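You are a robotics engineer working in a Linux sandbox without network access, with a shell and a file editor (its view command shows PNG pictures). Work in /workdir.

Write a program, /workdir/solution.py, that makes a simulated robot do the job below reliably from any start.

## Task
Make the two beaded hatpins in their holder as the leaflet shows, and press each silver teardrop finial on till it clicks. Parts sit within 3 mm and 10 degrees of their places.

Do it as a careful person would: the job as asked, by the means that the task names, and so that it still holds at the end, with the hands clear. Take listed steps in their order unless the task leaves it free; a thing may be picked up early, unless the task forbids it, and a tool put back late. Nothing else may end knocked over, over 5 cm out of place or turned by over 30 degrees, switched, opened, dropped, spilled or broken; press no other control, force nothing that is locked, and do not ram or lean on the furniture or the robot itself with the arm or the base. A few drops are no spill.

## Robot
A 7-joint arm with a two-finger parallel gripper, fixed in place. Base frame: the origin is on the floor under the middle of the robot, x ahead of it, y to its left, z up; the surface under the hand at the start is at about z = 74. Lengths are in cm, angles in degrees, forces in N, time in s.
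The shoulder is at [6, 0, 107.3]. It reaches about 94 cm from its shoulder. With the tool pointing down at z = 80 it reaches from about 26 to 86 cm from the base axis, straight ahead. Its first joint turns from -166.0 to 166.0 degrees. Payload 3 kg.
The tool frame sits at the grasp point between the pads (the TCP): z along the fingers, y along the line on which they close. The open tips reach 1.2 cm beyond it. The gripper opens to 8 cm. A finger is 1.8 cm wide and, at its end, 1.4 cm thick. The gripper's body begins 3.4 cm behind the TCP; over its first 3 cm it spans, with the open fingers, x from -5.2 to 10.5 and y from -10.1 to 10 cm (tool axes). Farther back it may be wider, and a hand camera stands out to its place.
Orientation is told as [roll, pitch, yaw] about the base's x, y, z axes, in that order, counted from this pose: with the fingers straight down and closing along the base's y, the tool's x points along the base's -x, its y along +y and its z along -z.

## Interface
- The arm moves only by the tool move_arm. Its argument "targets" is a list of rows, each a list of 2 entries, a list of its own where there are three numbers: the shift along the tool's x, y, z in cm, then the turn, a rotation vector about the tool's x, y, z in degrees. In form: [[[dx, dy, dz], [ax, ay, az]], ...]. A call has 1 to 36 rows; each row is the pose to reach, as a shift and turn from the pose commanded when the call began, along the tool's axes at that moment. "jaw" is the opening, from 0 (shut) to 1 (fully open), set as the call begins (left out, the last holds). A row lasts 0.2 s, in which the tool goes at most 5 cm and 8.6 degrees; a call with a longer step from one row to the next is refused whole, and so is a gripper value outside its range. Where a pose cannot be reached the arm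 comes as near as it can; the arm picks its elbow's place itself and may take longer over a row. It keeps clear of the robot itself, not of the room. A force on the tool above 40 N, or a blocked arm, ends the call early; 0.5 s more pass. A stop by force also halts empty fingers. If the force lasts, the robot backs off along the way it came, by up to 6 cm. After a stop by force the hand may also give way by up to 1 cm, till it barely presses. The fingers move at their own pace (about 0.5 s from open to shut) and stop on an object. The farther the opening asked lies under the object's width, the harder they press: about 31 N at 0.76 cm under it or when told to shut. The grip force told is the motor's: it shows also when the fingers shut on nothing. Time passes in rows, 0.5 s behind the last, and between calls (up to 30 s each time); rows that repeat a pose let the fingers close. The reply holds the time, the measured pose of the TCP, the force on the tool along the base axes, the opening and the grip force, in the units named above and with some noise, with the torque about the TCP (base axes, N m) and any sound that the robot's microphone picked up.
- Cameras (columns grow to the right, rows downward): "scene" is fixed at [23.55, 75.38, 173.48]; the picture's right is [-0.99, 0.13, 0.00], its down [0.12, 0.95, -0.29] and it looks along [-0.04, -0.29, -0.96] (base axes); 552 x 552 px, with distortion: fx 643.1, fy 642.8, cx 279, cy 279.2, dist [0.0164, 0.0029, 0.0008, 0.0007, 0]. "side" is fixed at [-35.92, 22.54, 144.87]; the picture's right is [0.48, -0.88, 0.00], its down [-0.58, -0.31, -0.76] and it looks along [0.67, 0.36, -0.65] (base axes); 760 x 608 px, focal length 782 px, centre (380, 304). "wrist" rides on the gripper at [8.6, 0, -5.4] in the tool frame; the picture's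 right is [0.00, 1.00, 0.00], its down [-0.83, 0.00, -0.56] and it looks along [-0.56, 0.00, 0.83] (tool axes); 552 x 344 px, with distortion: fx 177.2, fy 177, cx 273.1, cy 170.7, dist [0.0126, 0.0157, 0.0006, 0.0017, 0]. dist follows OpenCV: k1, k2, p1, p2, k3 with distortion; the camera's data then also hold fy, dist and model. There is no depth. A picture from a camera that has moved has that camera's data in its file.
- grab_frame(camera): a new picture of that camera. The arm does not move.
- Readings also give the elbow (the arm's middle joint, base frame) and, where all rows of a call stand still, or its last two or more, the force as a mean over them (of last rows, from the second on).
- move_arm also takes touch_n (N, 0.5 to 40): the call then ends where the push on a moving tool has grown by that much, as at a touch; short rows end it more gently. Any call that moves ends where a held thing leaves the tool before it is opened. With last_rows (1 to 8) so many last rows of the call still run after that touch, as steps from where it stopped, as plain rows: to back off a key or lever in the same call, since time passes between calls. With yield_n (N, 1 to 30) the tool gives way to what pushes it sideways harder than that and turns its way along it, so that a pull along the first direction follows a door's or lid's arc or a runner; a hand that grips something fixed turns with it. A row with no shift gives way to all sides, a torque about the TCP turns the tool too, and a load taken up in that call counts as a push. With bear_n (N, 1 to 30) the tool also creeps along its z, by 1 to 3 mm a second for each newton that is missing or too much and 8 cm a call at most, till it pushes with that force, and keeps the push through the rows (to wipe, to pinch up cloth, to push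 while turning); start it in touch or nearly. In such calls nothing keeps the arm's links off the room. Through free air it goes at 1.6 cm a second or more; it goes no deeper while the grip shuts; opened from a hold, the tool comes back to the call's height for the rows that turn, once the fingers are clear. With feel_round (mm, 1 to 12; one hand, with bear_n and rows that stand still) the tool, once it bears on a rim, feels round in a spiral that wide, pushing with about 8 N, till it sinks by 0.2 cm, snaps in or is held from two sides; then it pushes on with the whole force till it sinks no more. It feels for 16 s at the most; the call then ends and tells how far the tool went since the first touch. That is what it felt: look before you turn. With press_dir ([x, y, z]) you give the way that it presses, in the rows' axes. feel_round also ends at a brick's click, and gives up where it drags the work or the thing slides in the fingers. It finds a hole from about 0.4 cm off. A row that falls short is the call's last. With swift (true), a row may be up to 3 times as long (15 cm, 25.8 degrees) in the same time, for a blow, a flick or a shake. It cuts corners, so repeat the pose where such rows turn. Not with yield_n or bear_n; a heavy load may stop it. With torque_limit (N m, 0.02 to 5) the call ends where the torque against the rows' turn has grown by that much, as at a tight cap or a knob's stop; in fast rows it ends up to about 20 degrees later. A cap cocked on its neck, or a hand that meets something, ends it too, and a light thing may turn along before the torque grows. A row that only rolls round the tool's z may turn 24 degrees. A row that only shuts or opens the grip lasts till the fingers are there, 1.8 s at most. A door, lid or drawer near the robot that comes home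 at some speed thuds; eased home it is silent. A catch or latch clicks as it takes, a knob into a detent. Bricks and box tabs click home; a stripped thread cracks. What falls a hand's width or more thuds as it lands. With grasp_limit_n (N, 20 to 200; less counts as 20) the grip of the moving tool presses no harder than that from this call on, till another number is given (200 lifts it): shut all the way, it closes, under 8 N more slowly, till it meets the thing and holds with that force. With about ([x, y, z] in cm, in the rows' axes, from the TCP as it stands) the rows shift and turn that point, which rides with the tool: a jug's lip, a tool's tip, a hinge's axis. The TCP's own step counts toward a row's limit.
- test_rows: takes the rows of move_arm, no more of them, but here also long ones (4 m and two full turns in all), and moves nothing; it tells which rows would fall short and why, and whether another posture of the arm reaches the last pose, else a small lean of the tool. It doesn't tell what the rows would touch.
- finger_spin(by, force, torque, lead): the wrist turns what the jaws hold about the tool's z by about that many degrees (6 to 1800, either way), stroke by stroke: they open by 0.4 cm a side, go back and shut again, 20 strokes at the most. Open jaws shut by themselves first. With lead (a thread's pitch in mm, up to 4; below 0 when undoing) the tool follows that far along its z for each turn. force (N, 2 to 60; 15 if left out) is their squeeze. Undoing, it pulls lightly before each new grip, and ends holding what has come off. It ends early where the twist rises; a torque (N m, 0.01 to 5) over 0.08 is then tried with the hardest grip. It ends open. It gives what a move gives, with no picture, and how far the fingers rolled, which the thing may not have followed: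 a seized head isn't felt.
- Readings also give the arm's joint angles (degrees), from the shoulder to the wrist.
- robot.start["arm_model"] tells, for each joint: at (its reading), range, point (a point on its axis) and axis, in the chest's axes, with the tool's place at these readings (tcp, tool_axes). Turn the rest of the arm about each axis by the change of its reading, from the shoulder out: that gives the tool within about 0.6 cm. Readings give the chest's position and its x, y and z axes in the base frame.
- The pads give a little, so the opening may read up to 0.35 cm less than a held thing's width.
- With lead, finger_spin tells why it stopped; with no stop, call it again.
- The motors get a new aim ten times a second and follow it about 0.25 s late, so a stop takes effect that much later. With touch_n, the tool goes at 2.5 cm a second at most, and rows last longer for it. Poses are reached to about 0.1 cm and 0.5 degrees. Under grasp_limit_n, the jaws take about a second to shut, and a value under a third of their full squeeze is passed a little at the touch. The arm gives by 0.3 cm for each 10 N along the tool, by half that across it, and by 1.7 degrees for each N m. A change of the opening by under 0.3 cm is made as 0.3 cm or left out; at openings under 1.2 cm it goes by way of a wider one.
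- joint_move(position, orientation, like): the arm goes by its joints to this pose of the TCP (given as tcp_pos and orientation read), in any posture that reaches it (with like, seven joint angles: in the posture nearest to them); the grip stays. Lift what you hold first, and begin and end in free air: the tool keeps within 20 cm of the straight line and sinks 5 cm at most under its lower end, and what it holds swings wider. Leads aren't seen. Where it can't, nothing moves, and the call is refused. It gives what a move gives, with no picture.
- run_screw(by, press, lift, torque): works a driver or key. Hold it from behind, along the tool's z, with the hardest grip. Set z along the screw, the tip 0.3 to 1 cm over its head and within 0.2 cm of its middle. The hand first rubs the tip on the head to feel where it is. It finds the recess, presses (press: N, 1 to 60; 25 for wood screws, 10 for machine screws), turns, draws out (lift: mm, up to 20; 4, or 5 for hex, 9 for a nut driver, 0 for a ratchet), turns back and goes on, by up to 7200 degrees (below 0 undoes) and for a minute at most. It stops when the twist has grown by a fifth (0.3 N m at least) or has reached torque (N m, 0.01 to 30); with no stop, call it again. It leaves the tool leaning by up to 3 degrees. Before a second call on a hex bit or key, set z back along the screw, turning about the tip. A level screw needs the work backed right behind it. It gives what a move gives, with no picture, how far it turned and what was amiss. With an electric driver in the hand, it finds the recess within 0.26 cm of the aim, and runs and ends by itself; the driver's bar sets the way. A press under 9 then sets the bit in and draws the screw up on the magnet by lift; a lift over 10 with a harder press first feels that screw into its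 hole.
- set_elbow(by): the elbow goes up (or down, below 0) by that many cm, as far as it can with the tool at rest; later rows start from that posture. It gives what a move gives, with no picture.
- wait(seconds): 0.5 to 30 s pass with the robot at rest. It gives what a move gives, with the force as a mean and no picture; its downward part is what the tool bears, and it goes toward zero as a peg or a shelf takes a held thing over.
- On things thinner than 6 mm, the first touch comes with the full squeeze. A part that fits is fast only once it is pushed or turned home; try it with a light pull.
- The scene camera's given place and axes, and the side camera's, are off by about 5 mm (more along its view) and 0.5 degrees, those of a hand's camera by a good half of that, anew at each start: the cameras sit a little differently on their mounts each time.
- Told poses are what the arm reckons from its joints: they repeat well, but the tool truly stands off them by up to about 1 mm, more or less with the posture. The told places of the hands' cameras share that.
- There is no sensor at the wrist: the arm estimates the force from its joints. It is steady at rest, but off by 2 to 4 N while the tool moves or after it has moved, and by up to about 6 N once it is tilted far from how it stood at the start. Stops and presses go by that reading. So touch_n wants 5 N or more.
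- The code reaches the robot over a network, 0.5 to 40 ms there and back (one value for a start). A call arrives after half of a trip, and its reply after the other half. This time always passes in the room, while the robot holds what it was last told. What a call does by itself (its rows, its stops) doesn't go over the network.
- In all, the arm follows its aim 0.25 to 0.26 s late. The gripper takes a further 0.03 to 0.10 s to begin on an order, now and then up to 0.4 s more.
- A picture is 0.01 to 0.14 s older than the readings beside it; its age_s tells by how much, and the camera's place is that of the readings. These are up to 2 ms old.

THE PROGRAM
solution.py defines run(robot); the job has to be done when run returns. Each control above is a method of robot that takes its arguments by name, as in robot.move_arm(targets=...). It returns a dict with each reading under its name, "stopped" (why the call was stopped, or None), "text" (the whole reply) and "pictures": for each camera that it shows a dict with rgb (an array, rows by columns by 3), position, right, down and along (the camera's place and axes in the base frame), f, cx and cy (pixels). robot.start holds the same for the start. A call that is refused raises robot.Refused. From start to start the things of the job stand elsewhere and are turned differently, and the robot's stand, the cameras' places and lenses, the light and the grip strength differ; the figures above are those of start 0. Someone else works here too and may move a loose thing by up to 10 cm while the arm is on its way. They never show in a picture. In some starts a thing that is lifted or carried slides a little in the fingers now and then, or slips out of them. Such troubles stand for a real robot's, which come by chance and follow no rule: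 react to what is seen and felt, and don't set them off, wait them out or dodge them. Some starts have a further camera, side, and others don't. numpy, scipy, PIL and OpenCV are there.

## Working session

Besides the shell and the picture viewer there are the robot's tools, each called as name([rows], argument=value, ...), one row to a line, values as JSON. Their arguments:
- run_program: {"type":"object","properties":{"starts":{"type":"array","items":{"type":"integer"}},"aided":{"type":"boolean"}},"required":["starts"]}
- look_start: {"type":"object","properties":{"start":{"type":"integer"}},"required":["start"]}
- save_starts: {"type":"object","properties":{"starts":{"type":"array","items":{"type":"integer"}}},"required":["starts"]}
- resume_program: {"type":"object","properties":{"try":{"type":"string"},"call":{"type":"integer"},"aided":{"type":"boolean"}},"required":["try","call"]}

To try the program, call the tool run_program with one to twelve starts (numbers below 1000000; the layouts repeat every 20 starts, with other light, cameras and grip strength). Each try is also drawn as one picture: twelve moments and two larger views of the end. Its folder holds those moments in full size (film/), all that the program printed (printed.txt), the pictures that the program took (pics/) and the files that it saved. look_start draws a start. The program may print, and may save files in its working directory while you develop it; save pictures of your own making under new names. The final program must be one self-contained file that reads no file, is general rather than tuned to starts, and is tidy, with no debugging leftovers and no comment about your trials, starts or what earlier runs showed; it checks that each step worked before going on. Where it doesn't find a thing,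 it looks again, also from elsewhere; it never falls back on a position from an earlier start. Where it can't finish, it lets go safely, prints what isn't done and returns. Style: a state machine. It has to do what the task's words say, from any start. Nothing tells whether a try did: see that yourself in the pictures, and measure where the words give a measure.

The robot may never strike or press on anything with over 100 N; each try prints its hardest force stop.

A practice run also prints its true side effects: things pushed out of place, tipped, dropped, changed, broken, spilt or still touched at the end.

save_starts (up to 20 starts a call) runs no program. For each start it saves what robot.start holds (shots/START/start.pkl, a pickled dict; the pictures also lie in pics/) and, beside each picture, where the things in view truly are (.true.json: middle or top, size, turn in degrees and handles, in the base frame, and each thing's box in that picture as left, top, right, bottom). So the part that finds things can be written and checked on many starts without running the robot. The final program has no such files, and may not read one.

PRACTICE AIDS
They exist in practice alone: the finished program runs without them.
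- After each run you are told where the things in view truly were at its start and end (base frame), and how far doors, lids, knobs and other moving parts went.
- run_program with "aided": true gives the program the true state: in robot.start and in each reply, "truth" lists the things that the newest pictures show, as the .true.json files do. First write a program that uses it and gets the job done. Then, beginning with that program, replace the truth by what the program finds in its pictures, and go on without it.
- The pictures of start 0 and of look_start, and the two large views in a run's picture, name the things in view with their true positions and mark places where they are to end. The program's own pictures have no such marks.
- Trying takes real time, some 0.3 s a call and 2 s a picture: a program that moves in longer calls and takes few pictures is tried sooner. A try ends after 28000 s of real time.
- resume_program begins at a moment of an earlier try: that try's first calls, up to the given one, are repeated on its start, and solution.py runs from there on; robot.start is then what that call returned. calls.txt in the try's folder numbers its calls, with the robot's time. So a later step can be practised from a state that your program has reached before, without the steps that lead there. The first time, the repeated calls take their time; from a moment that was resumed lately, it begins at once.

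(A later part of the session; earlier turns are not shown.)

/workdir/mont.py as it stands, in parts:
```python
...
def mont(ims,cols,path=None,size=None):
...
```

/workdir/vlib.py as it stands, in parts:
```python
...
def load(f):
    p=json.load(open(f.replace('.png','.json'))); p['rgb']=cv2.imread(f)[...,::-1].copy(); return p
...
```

```bash
cd /workdir; cat xlib.py; cat vlib.py; cat t2.py; cat truth.py mont.py; cat solution.py
```

```text
import numpy as np, pickle, time
from scipy.spatial.transform import Rotation as Rot
R0=np.diag([-1.,1,-1])
def rpy(o): return Rot.from_euler('xyz',o,degrees=True).as_matrix()@R0
def torpy(R): return list(Rot.from_matrix(R@R0).as_euler('xyz',degrees=True))
def ori(yaw,tilt=0):
    return Rot.from_euler('z',yaw,degrees=True).as_matrix()@R0@Rot.from_euler('y',tilt,degrees=True).as_matrix()
KN={'stopped','text','clock','tcp_pos','orientation','ft_force','ft_torque','opening','grip_force','joint angles','elbow',"joints allow a turn about the tool's z of",'chest position','chest axes','truth','pictures'}
class Arm:
    def __init__(s,robot):
        s.r=robot; s.last=robot.start; s.log=[]; s.bias=np.zeros(3); s.truth=robot.start.get('truth'); s.sync()
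    def sync(s):
        s.p=np.array(s.last['tcp_pos'],float)+s.bias; s.R=rpy(s.last['orientation'])
    def show(s,tag,p):
        l=s.last; s.sync()
        print(tag,np.round(p,2),'->',np.round(s.p,2),l['orientation'],'F',l['ft_force'],'op',l['opening'],l['grip_force'],'q',np.int32(l['joint angles']),l['clock'],l['stopped'] or '',{k:v for k,v in l.items() if k not in KN} or '')
    def go(s,p,R=None,step=3.0,hold=2,**kw):
        p=np.array(p,float); R=s.R if R is None else R
        d=s.R.T@(p-s.p); w=Rot.from_matrix(s.R.T@R).as_rotvec(degrees=True)
        n=int(max(1,np.ceil(np.linalg.norm(d)/step),np.ceil(np.linalg.norm(w)/8))); n=min(n,36-hold)
        rows=[[list(d*k/n),list(w*k/n)] for k in range(1,n+1)]
        rows+= [rows[-1]]*hold
        s.last=s.r.move_arm(targets=rows,**kw); s.show('go',p)
        return s.last
    def jaw(s,w,**kw):
        s.last=s.r.move_arm(targets=[[[0,0,0],[0,0,0]]]*3,jaw=w/8,**kw); s.show('jaw',w)
    def jm(s,p,R,like=None):
        kw={} if like is None else {'like':list(like)}
        s.last=s.r.joint_move(position=list(np.array(p)-s.bias),orientation=torpy(R),**kw); s.show('jm',p)
    def look(s,cam='wrist',tag=''):
        r=s.r.grab_frame(camera=cam); r['state']={k:s.last[k] for k in ('tcp_pos','orientation','joint angles','opening')}; r['tag']=tag; s.log.append(r)
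        s.truth=r.get('truth')
        if cam=='wrist':
            s.bias=r['pictures']['wrist']['position']-rpy(s.last['orientation'])@[8.6,0,-5.4]-s.last['tcp_pos']; s.sync()
        return r
    def near(s,name,p):
        c=[t for t in s.truth if t['name']==name]
        t=min(c,key=lambda t:np.linalg.norm(np.array(t['centre'])-p)) if c else None
        print('   truth',t and {k:t[k] for k in ('name','centre','yaw','tilt','foot_top_z')}); return t
    def save(s): pickle.dump(s.log,open('log.pkl','wb'))
def skew(a): return np.array([[0,-a[2],a[1]],[a[2],0,-a[0]],[-a[1],a[0],0]])
class Kin:
    def __init__(s,start):
        m=start['arm_model']; o=np.array(start['chest position'])
        s.q0=np.array(m['at']); s.lo,s.hi=np.array(m['range']).T
        s.pt=np.array(m['point'])+o; s.ax=np.array(m['axis']); s.ax/=np.linalg.norm(s.ax,axis=1)[:,None]
        s.tcp=np.array(m['tcp'])+o; s.R=np.array(m['tool_axes']).T; s.K=[skew(a) for a in s.ax]
    def fk(s,q):
        R=np.eye(3); t=np.zeros(3); P=[];A=[]
        for i,d in enumerate(np.radians(q-s.q0)):
            P.append(R@s.pt[i]+t); A.append(R@s.ax[i])
            Ri=np.eye(3)+np.sin(d)*s.K[i]+(1-np.cos(d))*s.K[i]@s.K[i]
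            t=t+R@(s.pt[i]-Ri@s.pt[i]); R=R@Ri
        return R@s.tcp+t,R@s.R,np.array(P),np.array(A)
    def ik(s,p,R,q,n=60):
        q=np.array(q,float)
        for it in range(n):
            p1,R1,P,A=s.fk(q); e=np.r_[(p-p1)/30,Rot.from_matrix(R@R1.T).as_rotvec()]
            J=np.vstack([np.cross(A,p1-P).T/30,A.T]); Ji=J.T@np.linalg.inv(J@J.T+1e-3*np.eye(6))
            x=(2*q-s.lo-s.hi)/(s.hi-s.lo); g=-0.3*x**7; g[2]-=0.2*x[2]
            dq=Ji@e+(np.eye(7)-Ji@J)@g*(it<n-8)
            q=np.clip(q+np.degrees(dq*min(1,0.4/np.abs(dq).max())),s.lo+3,s.hi-3)
        return q,np.linalg.norm(e),P
import numpy as np,cv2,json,pickle
from scipy.spatial.transform import Rotation as Rot
class Cam:
    def __init__(s,p,fix=None):
        s.p=p; s.rgb=p['rgb']; s.C=np.array(p['position'],float)
        M=np.array([p['right'],p['down'],p['along']],float).T
        u,_,vt=np.linalg.svd(M); s.M=u@vt
        if fix is not None:
            s.C=s.C+s.M@fix[:3]; s.M=s.M@Rot.from_rotvec(fix[3:]).as_matrix()
        s.f=np.array([p['f'],p.get('fy',p['f'])]); s.c=np.array([p['cx'],p['cy']]); s.d=np.array(p.get('dist',[0]*5),float)
    def proj(s,P):
        Q=(np.asarray(P,float)-s.C)@s.M; x=Q[...,0]/Q[...,2]; y=Q[...,1]/Q[...,2]
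        k1,k2,p1,p2,k3=s.d; r2=x*x+y*y; g=1+k1*r2+k2*r2*r2
        return np.stack([x*g+2*p1*x*y+p2*(r2+2*x*x), y*g+p1*(r2+2*y*y)+2*p2*x*y],-1)*s.f+s.c
    def ray(s,uv):
        K=np.array([[s.f[0],0,s.c[0]],[0,s.f[1],s.c[1]],[0,0,1]])
        uv=np.asarray(uv,float)
        n=cv2.undistortPointsIter(uv.reshape(-1,1,2),K,s.d,None,None,(3,30,1e-9)).reshape(uv.shape)
        d=np.concatenate([n,np.ones(n.shape[:-1]+(1,))],-1)@s.M.T
        return d/np.linalg.norm(d,axis=-1,keepdims=True)
    def onz(s,uv,z):
        d=s.ray(uv); return s.C+d*((z-s.C[2])/d[...,2:])
    def sample(s,P,interp=cv2.INTER_CUBIC):
        uv=s.proj(P).astype(np.float32)
        return cv2.remap(s.rgb,uv[...,0],uv[...,1],interp)
def load(f):
    p=json.load(open(f.replace('.png','.json'))); p['rgb']=cv2.imread(f)[...,::-1].copy(); return p
def tri(cams,uvs):
    A=np.zeros((3,3));b=np.zeros(3)
    for c,uv in zip(cams,uvs):
        d=c.ray(uv); P=np.eye(3)-np.outer(d,d); A+=P; b+=P@c.C
    return np.linalg.solve(A,b)
def chip(cam,c,half,px,up=(0,0,1.)):
    c=np.array(c,float); n=c-cam.C; n/=np.linalg.norm(n)
    e1=np.cross(n,up); e1/=np.linalg.norm(e1); e2=np.cross(n,e1)
    g=np.arange(-half,half+1e-6,px); X,Y=np.meshgrid(g,g)
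    return cam.sample(c+X[...,None]*e1+Y[...,None]*e2),np.degrees(np.arcsin(-n[2])),np.linalg.norm(c-cam.C)
def grid(im,half,px,txt=''):
    im=(255*(im[...,::-1]/max(120,np.percentile(im,99.5))).clip(0,1)**0.75).astype(np.uint8).copy(); n=im.shape[0]
    for v in np.arange(-half,half+.01,0.1):
        k=int(round((v+half)/px)); l=14 if abs(v*2-round(v*2))<.01 else 6
        cv2.line(im,(k,0),(k,l),(0,0,255),1); cv2.line(im,(0,k),(l,k),(0,0,255),1);cv2.line(im,(k,n),(k,n-l),(0,0,255),1); cv2.line(im,(n,k),(n-l,k),(0,0,255),1)
    cv2.putText(im,txt,(20,35),0,0.6,(0,255,0),1); return im
def ortho(cam,o,e1,e2,w,h,px,tick=1):
    X,Y=np.meshgrid(np.arange(-w,w+1e-6,px),np.arange(h,-h-1e-6,-px))
    im=cam.sample(np.array(o)+X[...,None]*np.array(e1,float)+Y[...,None]*np.array(e2,float))
    im=(255*(im[...,::-1]/255.)**0.6).astype(np.uint8).copy(); ov=im.copy()
    for v in np.arange(-w,w+.01,tick): k=int(round((v+w)/px)); cv2.line(ov,(k,0),(k,im.shape[0]),(0,0,255) if abs(v)<1e-3 else (0,255,0),1)
    for v in np.arange(-h,h+.01,tick): k=int(round((v+h)/px)); cv2.line(ov,(0,k),(im.shape[1],k),(0,0,255) if abs(v)<1e-3 else (0,255,0),1)
    return cv2.addWeighted(im,0.75,ov,0.25,0)
from vlib import *
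from mont import *
from scipy.optimize import least_squares
from scipy import ndimage as ndi
L=pickle.load(open('runs/005_start0/log.pkl','rb'))
L=[r for r in L if 'wrist' in r['pictures']]
def ring(cam,c,half=1.8,px=0.03):
    g=np.arange(-half,half+1e-6,px); X,Y=np.meshgrid(g,g)
    P=np.stack([X+c[0],Y+c[1],X*0+c[2]],-1)
    im=cam.sample(P).astype(np.float32)
    f=im[...,1]+im[...,0]*0.3-im[...,2]*0.8
    gy,gx=np.gradient(cv2.GaussianBlur(f,(0,0),1.0))
    best=None
    for r in np.arange(0.6,0.9,0.01):
        k=np.arange(-32,33)*px; x,y=np.meshgrid(k,k); rr=np.hypot(x,y)+1e-9; w=np.exp(-0.5*((rr-r)/0.03)**2); w/=w.sum()
        s=cv2.filter2D(gx,-1,-w*x/rr)+cv2.filter2D(gy,-1,-w*y/rr)
        if best is None or s.max()>best[0]: best=(s.max(),r,s)
    _,r,s=best; j,i=np.unravel_index(s.argmax(),s.shape)
    di=0.5*(s[j,i-1]-s[j,i+1])/(s[j,i-1]-2*s[j,i]+s[j,i+1]); dj=0.5*(s[j-1,i]-s[j+1,i])/(s[j-1,i]-2*s[j,i]+s[j+1,i])
    return np.array([c[0]+g[i]+di*px,c[1]+g[j]+dj*px,c[2]]),r,im.astype(np.uint8)
S=np.array([[24.5-3.7,58.5,79.6],[24.5+3.7,58.5,79.6]]); fix=np.zeros(6)
for it in range(2):
    obs=[];ims=[];rs=[]
    for r in L:
        cam=Cam(r['pictures']['wrist'],fix)
        for k in range(2):
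            q,rad,im=ring(cam,S[k]); obs.append((r['pictures']['wrist'],k,cam.proj(q))); ims.append(im[...,::-1]); rs.append(rad)
    def res(x):
        return np.concatenate([(Cam(p,x[:6]).proj(x[6:].reshape(2,3)[k])-uv)/177*np.linalg.norm(p['position']-S[k]) for p,k,uv in obs])
    o=least_squares(res,np.r_[fix,S.ravel()]); fix=o.x[:6]; S=o.x[6:].reshape(2,3)
    print(fix[:3],np.degrees(fix[3:]),S,np.round(rs,2))
print(np.round(o.fun.reshape(-1,4)*10,2))
print(np.sqrt(np.diag(np.linalg.inv(o.jac.T@o.jac)))*o.fun.std())
mont(ims,13,'v/a.png'); np.save('fix0.npy',fix)
for r in L:
    from xlib import rpy
    cam=Cam(r['pictures']['wrist']); st=r['state']; R=rpy(st['orientation'])
    print(np.round(R.T@(cam.C-st['tcp_pos']),3),np.round(R.T@cam.M[:,2],4),np.round(R.T@cam.M[:,0],4))
import json,glob
def truth(i):
    out=[]
    for f in sorted(glob.glob(f'shots/{i}/pics/*.true.json')):
        for t in json.load(open(f))['things']:
            if not any(o['name']==t['name'] and o['centre']==t['centre'] for o in out): out.append(t)
    return sorted(out,key=lambda t:t['name'])
if __name__=='__main__':
    for i in range(20):
        print('==',i)
        print(' | '.join(f"{t['name'].split()[0][:5]}{t['name'].split()[-1][:2]} {t['centre'][0]},{t['centre'][1]},{t['centre'][2]} y{t['yaw']:.0f}"+(f" T{t['tilt']}" if t['tilt'] else '') for t in truth(i)))
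import cv2,numpy as np,sys
def mont(ims,cols,path=None,size=None):
    if size is None: size=(max(i.shape[1] for i in ims),max(i.shape[0] for i in ims))
    out=[]
    for im in ims:
        s=min(size[0]/im.shape[1],size[1]/im.shape[0])
        if abs(s-1)>1e-3: im=cv2.resize(im,None,fx=s,fy=s,interpolation=cv2.INTER_AREA if s<1 else cv2.INTER_CUBIC)
        if im.ndim==2: im=cv2.cvtColor(im,cv2.COLOR_GRAY2BGR)
        c=np.zeros((size[1],size[0],3),np.uint8); im=im[:size[1],:size[0]]; c[:im.shape[0],:im.shape[1]]=im; out.append(c)
    while len(out)%cols: out.append(np.zeros_like(out[0]))
    m=np.vstack([np.hstack(out[i:i+cols]) for i in range(0,len(out),cols)])
    if path: cv2.imwrite(path,m)
    return m
import sys,os
sys.path.insert(0,'/workdir')
from xlib import *
def run(robot):
    a=Arm(robot)
    a.look()
    T=np.array([20.85,58.52,88.55]); R=ori(90)
    a.jm(T+[0,0,8],R,[70,20,0,115,0,44,-20]); a.jaw(0)
    a.go(T+[0,0,2.0],R); a.look()
    a.go(T+[0,0,0.6],R,step=0.1,touch_n=5); a.look(); a.near('teardrop finial',a.p)
    for i in range(8):
        r=robot.move_arm(targets=[[[0,0,.06],[0,0,0]],[[0,0,.12],[0,0,0]]]+[[[0,0,.18],[0,0,0]]]*3); a.last=r; a.show('p',0); a.look(); a.near('teardrop finial',a.p)
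        if r['ft_force'][2]>31: break
    print(r['text'])
    a.go(a.p+[0,0,3],R); a.look(); a.near('teardrop finial',a.p)
    a.save()
```

View /workdir/start0/pics/000_scene.png

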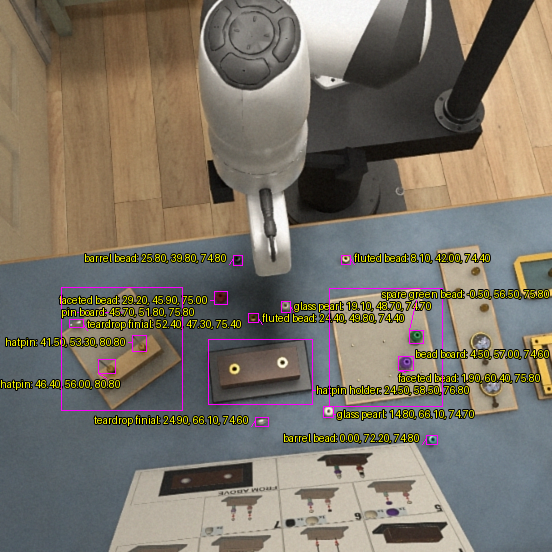

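```bash
cd /workdir; cat > /tmp/a.py <<'E'
import sys; sys.path.insert(0,'/workdir')
from vlib import *; from mont import *
for run in ('005','006','007'):
    L=pickle.load(open(f'runs/{run}_start0/log.pkl','rb'))
    print(run,len(L))
    for i,r in enumerate(L):
        print(i,list(r['pictures']),r['tag'],r['state']['tcp_pos'],r['state']['orientation'],r['state']['opening'])
L=pickle.load(open('runs/006_start0/log.pkl','rb'))
ims=[list(r['pictures'].values())[0]['rgb'][...,::-1] for r in L]
mont([ims[i] for i in (0,1,2,3,8,9)],2,'v/a.png',(828,516))
E
python3 /tmp/a.py; python3 truth.py | head -4; python3 -c "
import json;print(json.dumps(json.load(open('/workdir/shots/0/pics/000_scene.true.json')))[:1500])"
```

```text
005 19
== 0
barrebe 25.8,39.8,74.8 y153 | barrebe 0.0,72.2,74.8 y-6 | beadbo 4.5,57.0,74.6 y0 | facetbe 29.2,45.9,75.0 y-8 | facetbe 1.9,60.4,75.8 y-19 | flutebe 24.4,49.8,74.4 y83 | flutebe 8.1,42.0,74.4 y149 | glasspe 14.8,66.1,74.7 y-19 | glasspe 19.1,48.7,74.7 y-90 | hatpiha 41.5,53.3,80.8 y119 T2 | hatpiha 46.4,56.0,80.8 y119 T2 | hatpiho 24.5,58.5,76.8 y0 | pinbo 45.7,51.8,75.8 y29 | sparebe -0.5,56.5,75.8 y90 | teardfi 52.4,47.3,75.4 y9 T90 | teardfi 24.9,66.1,74.6 y-176 T90
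== 1
acornnu -3.7,45.2,75.7 y90 | barrebe 24.8,62.1,74.8 y-67 | barrebe 36.0,35.8,74.8 y141 | beadbo 9.5,52.0,74.6 y0 | bluebch -5.5,54.7,75.4 y0 | facetbe 3.2,70.8,75.0 y65 | facetbe 41.7,41.0,75.0 y-37 | flutebe 28.6,41.5,74.4 y-2 | flutebe 15.8,37.3,74.4 y-177 | glasspe 23.8,37.0,74.7 y-114 | glasspe 30.7,61.8,74.7 y-136 | hatpiha 47.3,57.5,80.8 y99 T2 | hatpiha 52.9,58.5,80.8 y99 T2 | sparebe 4.5,51.5,75.8 y90 | teardfi 52.6,48.0,75.4 y-173 T90 | teardfi 41.0,59.5,74.6 y14 T94
{"time_s": 0.0, "things": [{"name": "hatpin", "centre": [41.5, 53.3, 80.8], "size": [1.0, 1.0, 11.3], "yaw": 119.0, "tilt": 2, "foot_top_z": [75.2, 86.5], "box": [132, 335, 146, 351]}, {"name": "fluted bead", "centre": [24.4, 49.8, 74.4], "size": [1.5, 1.5, 0.9], "yaw": 83.0, "tilt": 0, "foot_top_z": [74.0, 74.9], "box": [248, 313, 258, 322]}, {"name": "faceted bead", "centre": [29.2, 45.9, 75.0], "size": [2.2, 2.2, 2.0], "yaw": -8.0, "tilt": 0, "foot_top_z": [74.0, 76.0], "box": [214, 291, 227, 304]}, {"name": "glass pearl", "centre": [14.8, 66.1, 74.7], "size": [1.6, 1.6, 1.4], "yaw": -19.0, "tilt": 0, "foot_top_z": [74.0, 75.4], "box": [323, 406, 333, 417]}, {"name": "barrel bead", "centre": [25.8, 39.8, 74.8], "size": [1.4, 1.4, 1.6], "yaw": 153.0, "tilt": 0, "foot_top_z": [74.0, 75.6], "box": [233, 255, 242, 265]}, {"name": "hatpin", "centre": [46.4, 56.0, 80.8], "size": [1.0, 1.0, 11.3], "yaw": 119.0, "tilt": 2, "foot_top_z": [75.2, 86.5], "box": [98, 359, 115, 373]}, {"name": "barrel bead", "centre": [0.0, 72.2, 74.8], "size": [1.4, 1.4, 1.6], "yaw": -6.0, "tilt": 0, "foot_top_z": [74.0, 75.6], "box": [426, 435, 437, 444]}, {"name": "fluted bead", "centre": [8.1, 42.0, 74.4], "size": [1.5, 1.5, 0.9], "yaw": 149.0, "tilt": 0, "foot_top_z": [74.0, 74.9], "box": [341, 255, 350, 264]}, {"name":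 "faceted bead", "centre": [1.9, 60.4, 75.8], "size": [2.2, 2.2, 2.0], "yaw": -19.0, "tilt": 0, "foot_top_z": [74.8, 76.8], "box": [398, 356, 413, 370]}, {"name": "glass pearl", "cenTraceback (most recent call last):
  File "/tmp/a.py", line 7, in <module>
    print(i,list(r['pictures']),r['tag'],r['state']['tcp_pos'],r['state']['orientation'],r['state']['opening'])
                                ~^^^^^^^
KeyError: 'tag'
Exception ignored on flushing sys.stdout:
BrokenPipeError: [Errno 32] Broken pipe
```

View /workdir/v/a.png

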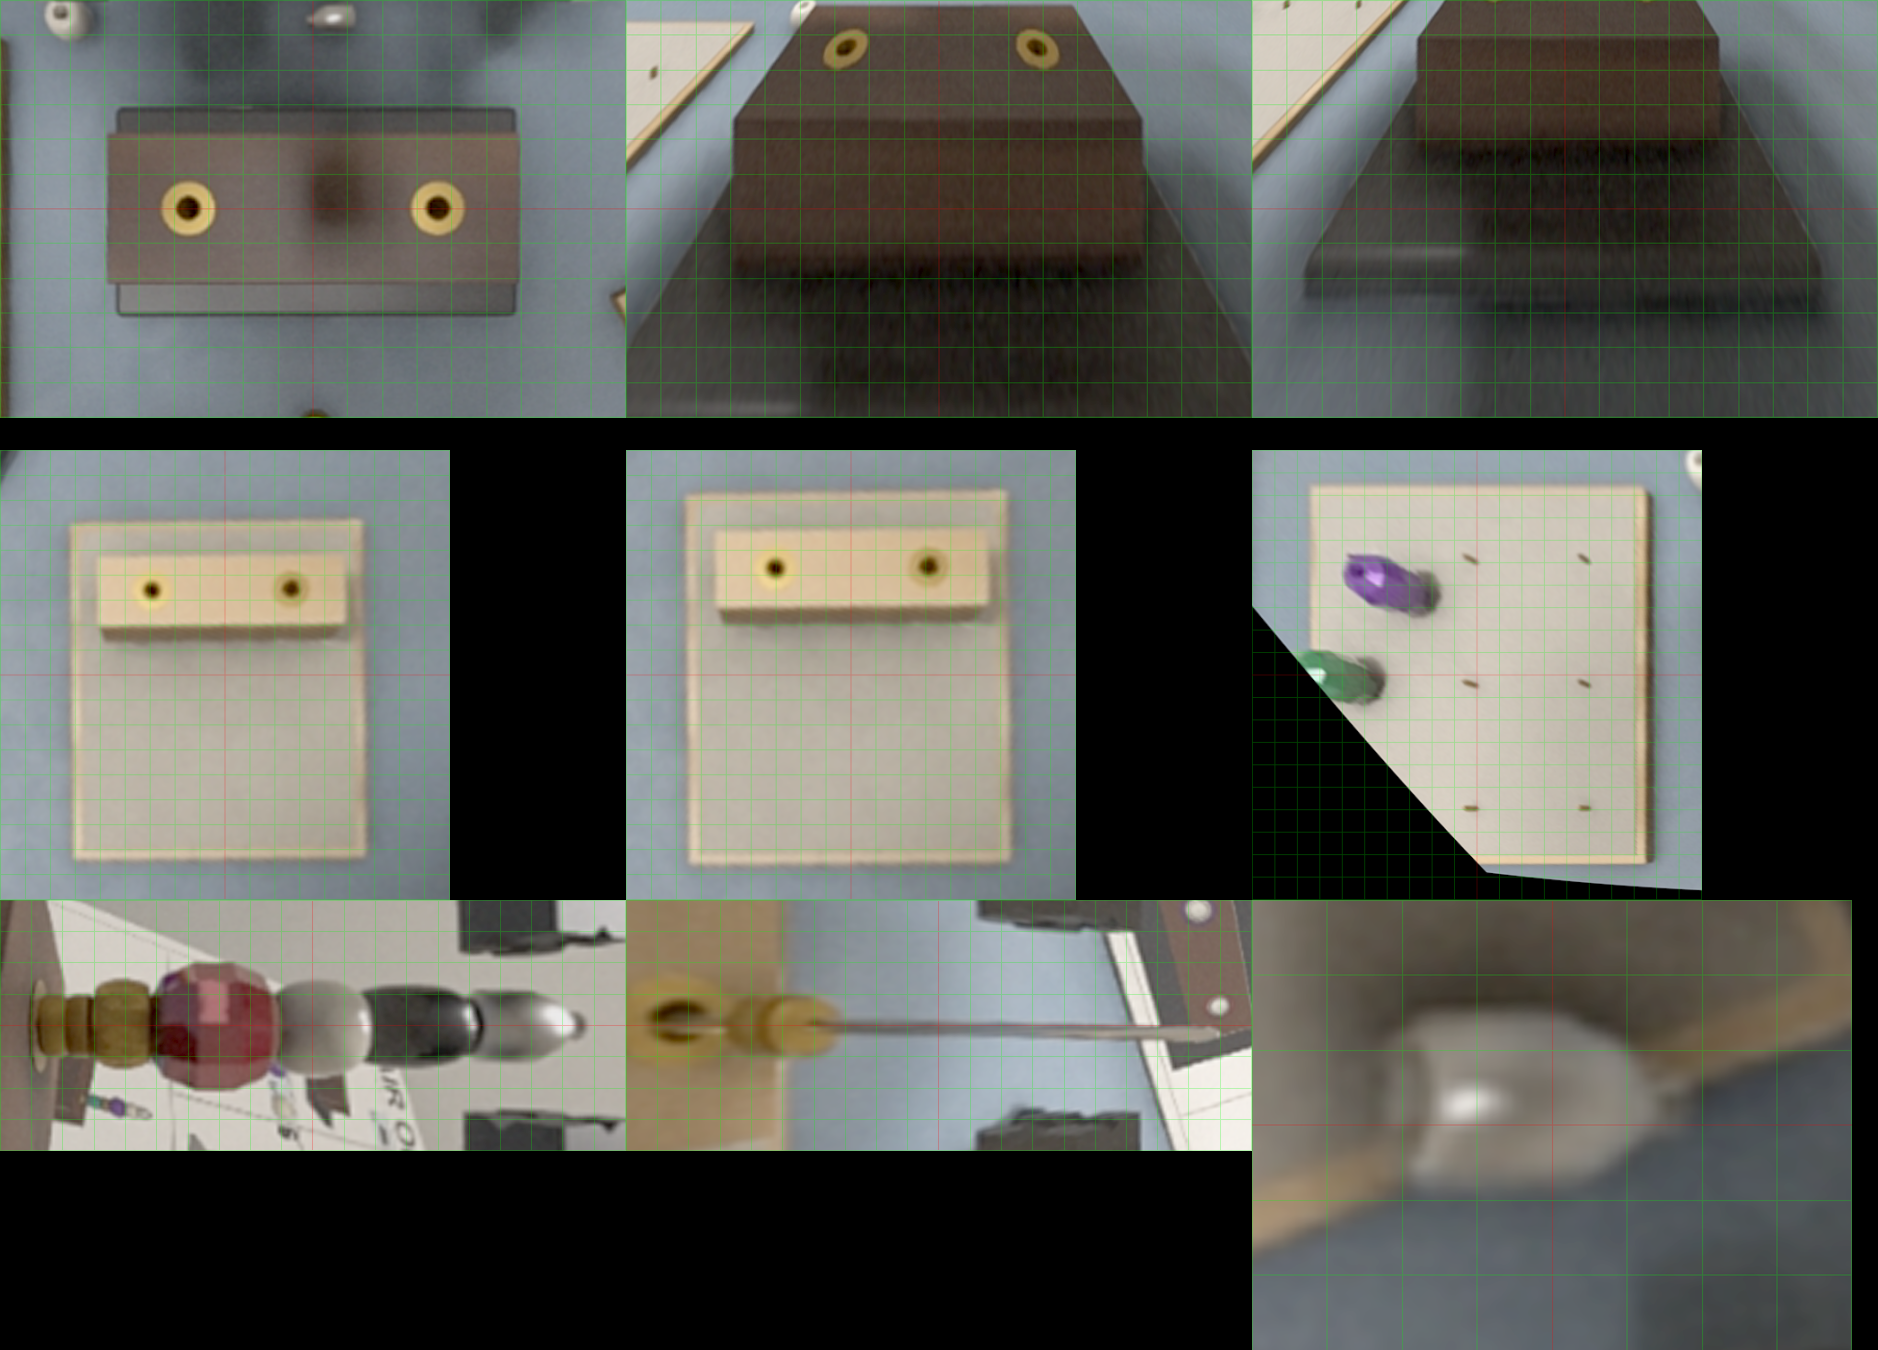

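```bash
cd /workdir; cat > /tmp/a.py <<'E'
import sys; sys.path.insert(0,'/workdir')
from vlib import *; from mont import *
for run in ('005','006','007'):
    L=pickle.load(open(f'runs/{run}_start0/log.pkl','rb'))
    print(run,len(L))
    for i,r in enumerate(L):
        print(i,list(r['pictures'])[0],r.get('tag'),r['state']['tcp_pos'],np.int32(r['state']['orientation']),r['state']['opening'],end=' | ')
L=pickle.load(open('runs/006_start0/log.pkl','rb'))
ims=[list(r['pictures'].values())[0]['rgb'][...,::-1] for r in L]
mont([ims[i] for i in (0,1,2,3,8,9)],2,'v/a.png',(828,516))
E
python3 /tmp/a.py; python3 -c "
import pickle;s=pickle.load(open('/workdir/shots/0/start.pkl','rb'));print(s.keys());print(s['arm_model'])"
```

```text
005 19
0 wrist None [24.56, 58.49, 88.59] [ 0  0 89] 8.0 | 1 wrist None [28.46, 58.44, 84.58] [ 0  0 89] 8.0 | 2 wrist None [20.48, 58.51, 84.6] [ 0  0 89] 8.0 | 3 wrist None [24.5, 58.56, 82.56] [ 0  0 90] 8.0 | 4 wrist None [24.48, 63.47, 84.63] [ 0 25 90] 8.0 | 5 wrist None [24.54, 58.47, 85.61] [  0 -15  90] 8.0 | 6 wrist None [24.52, 58.52, 85.59] [  0   0 134] 8.0 | 7 wrist None [24.49, 57.5, 85.63] [  0   0 170] 8.0 | 8 wrist None [20.52, 57.52, 85.6] [  0  24 170] 8.0 | 9 wrist None [24.43, 58.54, 85.54] [ 0  0 44] 8.0 | 10 wrist None [24.53, 57.45, 85.69] [ 0  0 10] 8.0 | 11 wrist None [28.51, 57.53, 85.59] [ 0 24 10] 8.0 | 12 wrist None [24.51, 58.42, 88.57] [ 0  0 89] 8.0 | dict_keys(['stopped', 'text', 'clock', 'tcp_pos', 'orientation', 'ft_force', 'ft_torque', 'opening', 'grip_force', 'joint angles', 'elbow', 'chest position', 'chest axes', 'pictures', 'arm_model'])
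{'at': [70.75, -12.32, 0.47, 129.88, 0.02, 62.64, 71.02], 'range': [[-164.0, 164.0], [-99.0, 99.0], [-164.0, 164.0], [6.0, 174.0], [-164.0, 164.0], [-33.0, 179.0], [-209.0, 119.0]], 'point': [[6.0, 0.0, 0.0], [6.0, 0.0, 0.0], [3.78, -6.37, 30.87], [6.37, 1.27, 32.63], [18.58, 37.1, 22.18], [18.58, 37.1, 22.18], [21.42, 45.39, 11.45]], 'axis': [[0.0, 0.0, 1.0], [-0.9441, 0.3297, 0.0], [-0.0704, -0.2014, 0.977], [-0.9467, 0.3221, -0.0018], [0.2863, 0.839, -0.4627], [-0.9466, 0.3223, -0.0014], [0.0002, -0.0038, -1.0]], 'slides': [False, False, False, False, False, False, False], 'tcp': [21.42, 45.35, 1.45], 'tool_axes': [[-1.0, -0.0031, -0.0002], [-0.0031, 1.0, -0.0038], [0.0002, -0.0038, -1.0]]}Traceback (most recent call last):
  File "/tmp/a.py", line 7, in <module>
    print(i,list(r['pictures'])[0],r.get('tag'),r['state']['tcp_pos'],np.int32(r['state']['orientation']),r['state']['opening'],end=' | ')
                                                ~^^^^^^^^^
KeyError: 'state'
```

View /workdir/v/a.png

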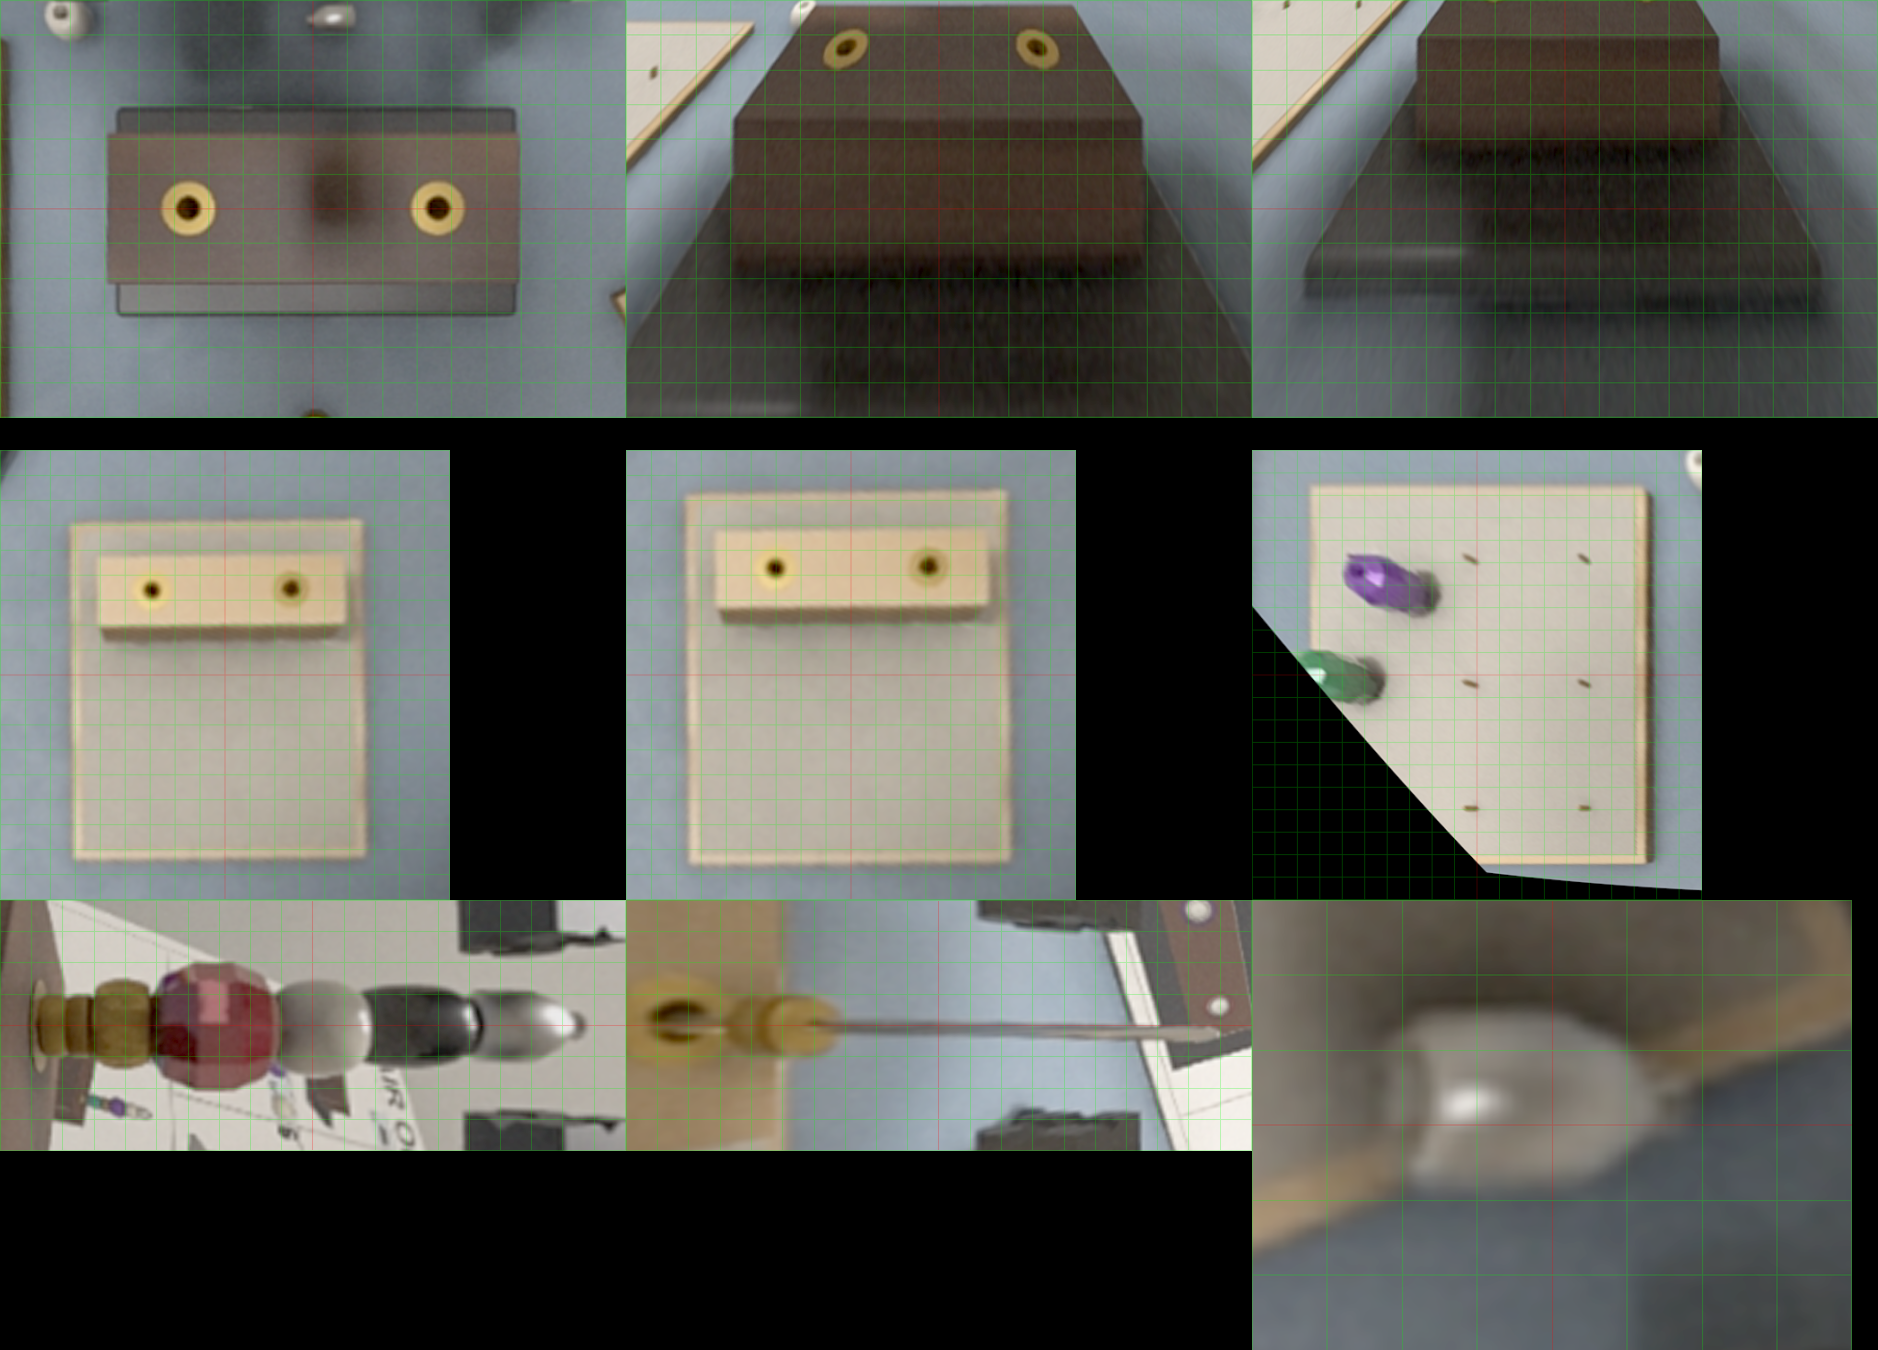

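```bash
cd /workdir; cat > /tmp/a.py <<'E'
import sys; sys.path.insert(0,'/workdir')
from vlib import *; from mont import *
for run in ('006','007'):
    L=pickle.load(open(f'runs/{run}_start0/log.pkl','rb'))
    print(run,len(L))
    for i,r in enumerate(L):
        print(i,r.get('tag'),np.round(r['state']['tcp_pos'],1).tolist(),r['state']['opening'],end=' | ')
L=pickle.load(open('runs/006_start0/log.pkl','rb'))
ims=[list(r['pictures'].values())[0]['rgb'][...,::-1] for r in L]
L7=pickle.load(open('runs/007_start0/log.pkl','rb'))
im7=[list(r['pictures'].values())[0]['rgb'][...,::-1] for r in L7]
mont([ims[i] for i in (0,1,2,3,4,5,10,11,12,13)]+im7[:8],3,'v/a.png')
E
python3 /tmp/a.py
```

```text
006 44
0  [41.5, 53.3, 88.0] 3.16 | 1  [41.5, 53.2, 84.2] 3.16 | 2  [41.5, 53.2, 84.2] 0.23 | 3  [20.8, 58.7, 92.0] 0.23 | 4  [20.7, 58.4, 89.3] 0.23 | 5  [20.8, 58.4, 84.8] 0.23 | 6  [20.8, 58.4, 84.8] 2.03 | 7  [20.7, 58.4, 92.0] 2.03 | 8  [46.3, 56.0, 87.9] 3.24 | 9  [46.3, 56.0, 84.3] 3.24 | 10  [46.3, 55.9, 84.3] 0.23 | 11  [27.9, 58.5, 91.9] 0.23 | 12  [27.9, 58.4, 89.3] 0.23 | 13  [27.9, 58.4, 84.9] 0.23 | 14  [27.9, 58.4, 84.9] 2.03 | 15  [27.9, 58.5, 92.0] 2.03 | 16  [24.4, 49.7, 77.4] 2.73 | 17  [24.4, 49.7, 75.4] 2.73 | 18  [24.4, 49.7, 75.4] 1.36 | 19  [20.8, 58.5, 89.4] 1.36 | 20  [20.7, 58.3, 88.9] 1.36 | 21  [20.7, 58.4, 86.2] 1.36 | 22  [20.7, 58.4, 86.2] 2.46 | 23  [29.2, 45.9, 77.5] 3.35 | 24  [29.1, 45.9, 75.4] 3.35 | 25  [29.1, 45.9, 75.4] 2.07 | 26  [20.7, 58.5, 89.6] 2.07 | 27  [20.7, 58.4, 88.8] 2.07 | 28  [20.7, 58.4, 86.2] 2.07 | 29  [20.6, 58.4, 86.2] 3.2 | 30  [19.0, 48.6, 77.4] 2.77 | 31  [19.0, 48.6, 75.4] 2.77 | 32  [19.0, 48.7, 75.4] 1.48 | 33  [20.9, 58.5, 89.4] 1.48 | 34  [20.6, 58.3, 88.9] 1.48 | 35  [20.6, 58.3, 86.2] 1.48 | 36  [20.6, 58.3, 86.2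] 2.57 | 37  [25.7, 39.7, 77.5] 2.57 | 38  [25.7, 39.8, 75.4] 2.57 | 39  [25.7, 39.8, 75.4] 1.25 | 40  [20.7, 58.5, 89.5] 1.25 | 41  [20.7, 58.4, 88.9] 1.25 | 42  [20.6, 58.4, 86.2] 1.25 | 43  [20.6, 58.4, 86.2] 2.46 | 007 15
0  [20.7, 58.5, 92.0] 2.46 | 1  [52.5, 47.2, 79.4] 2.46 | 2  [52.5, 47.2, 76.4] 2.46 | 3  [52.5, 47.2, 76.4] 1.09 | 4  [52.6, 47.1, 97.9] 1.09 | 5  [21.2, 57.5, 98.3] 1.09 | 6  [21.3, 57.6, 93.2] 1.09 | 7  [21.2, 57.6, 89.0] 1.09 | 8  [21.2, 57.7, 87.8] 1.09 | 9  [21.2, 57.7, 87.8] 1.09 | 10  [21.2, 57.7, 87.8] 1.09 | 11  [21.3, 57.8, 87.7] 1.05 | 12  [21.3, 57.8, 87.5] 1.05 | 13  [21.3, 57.8, 87.4] 2.57 | 14  [21.1, 57.7, 91.8] 2.57 | 
```

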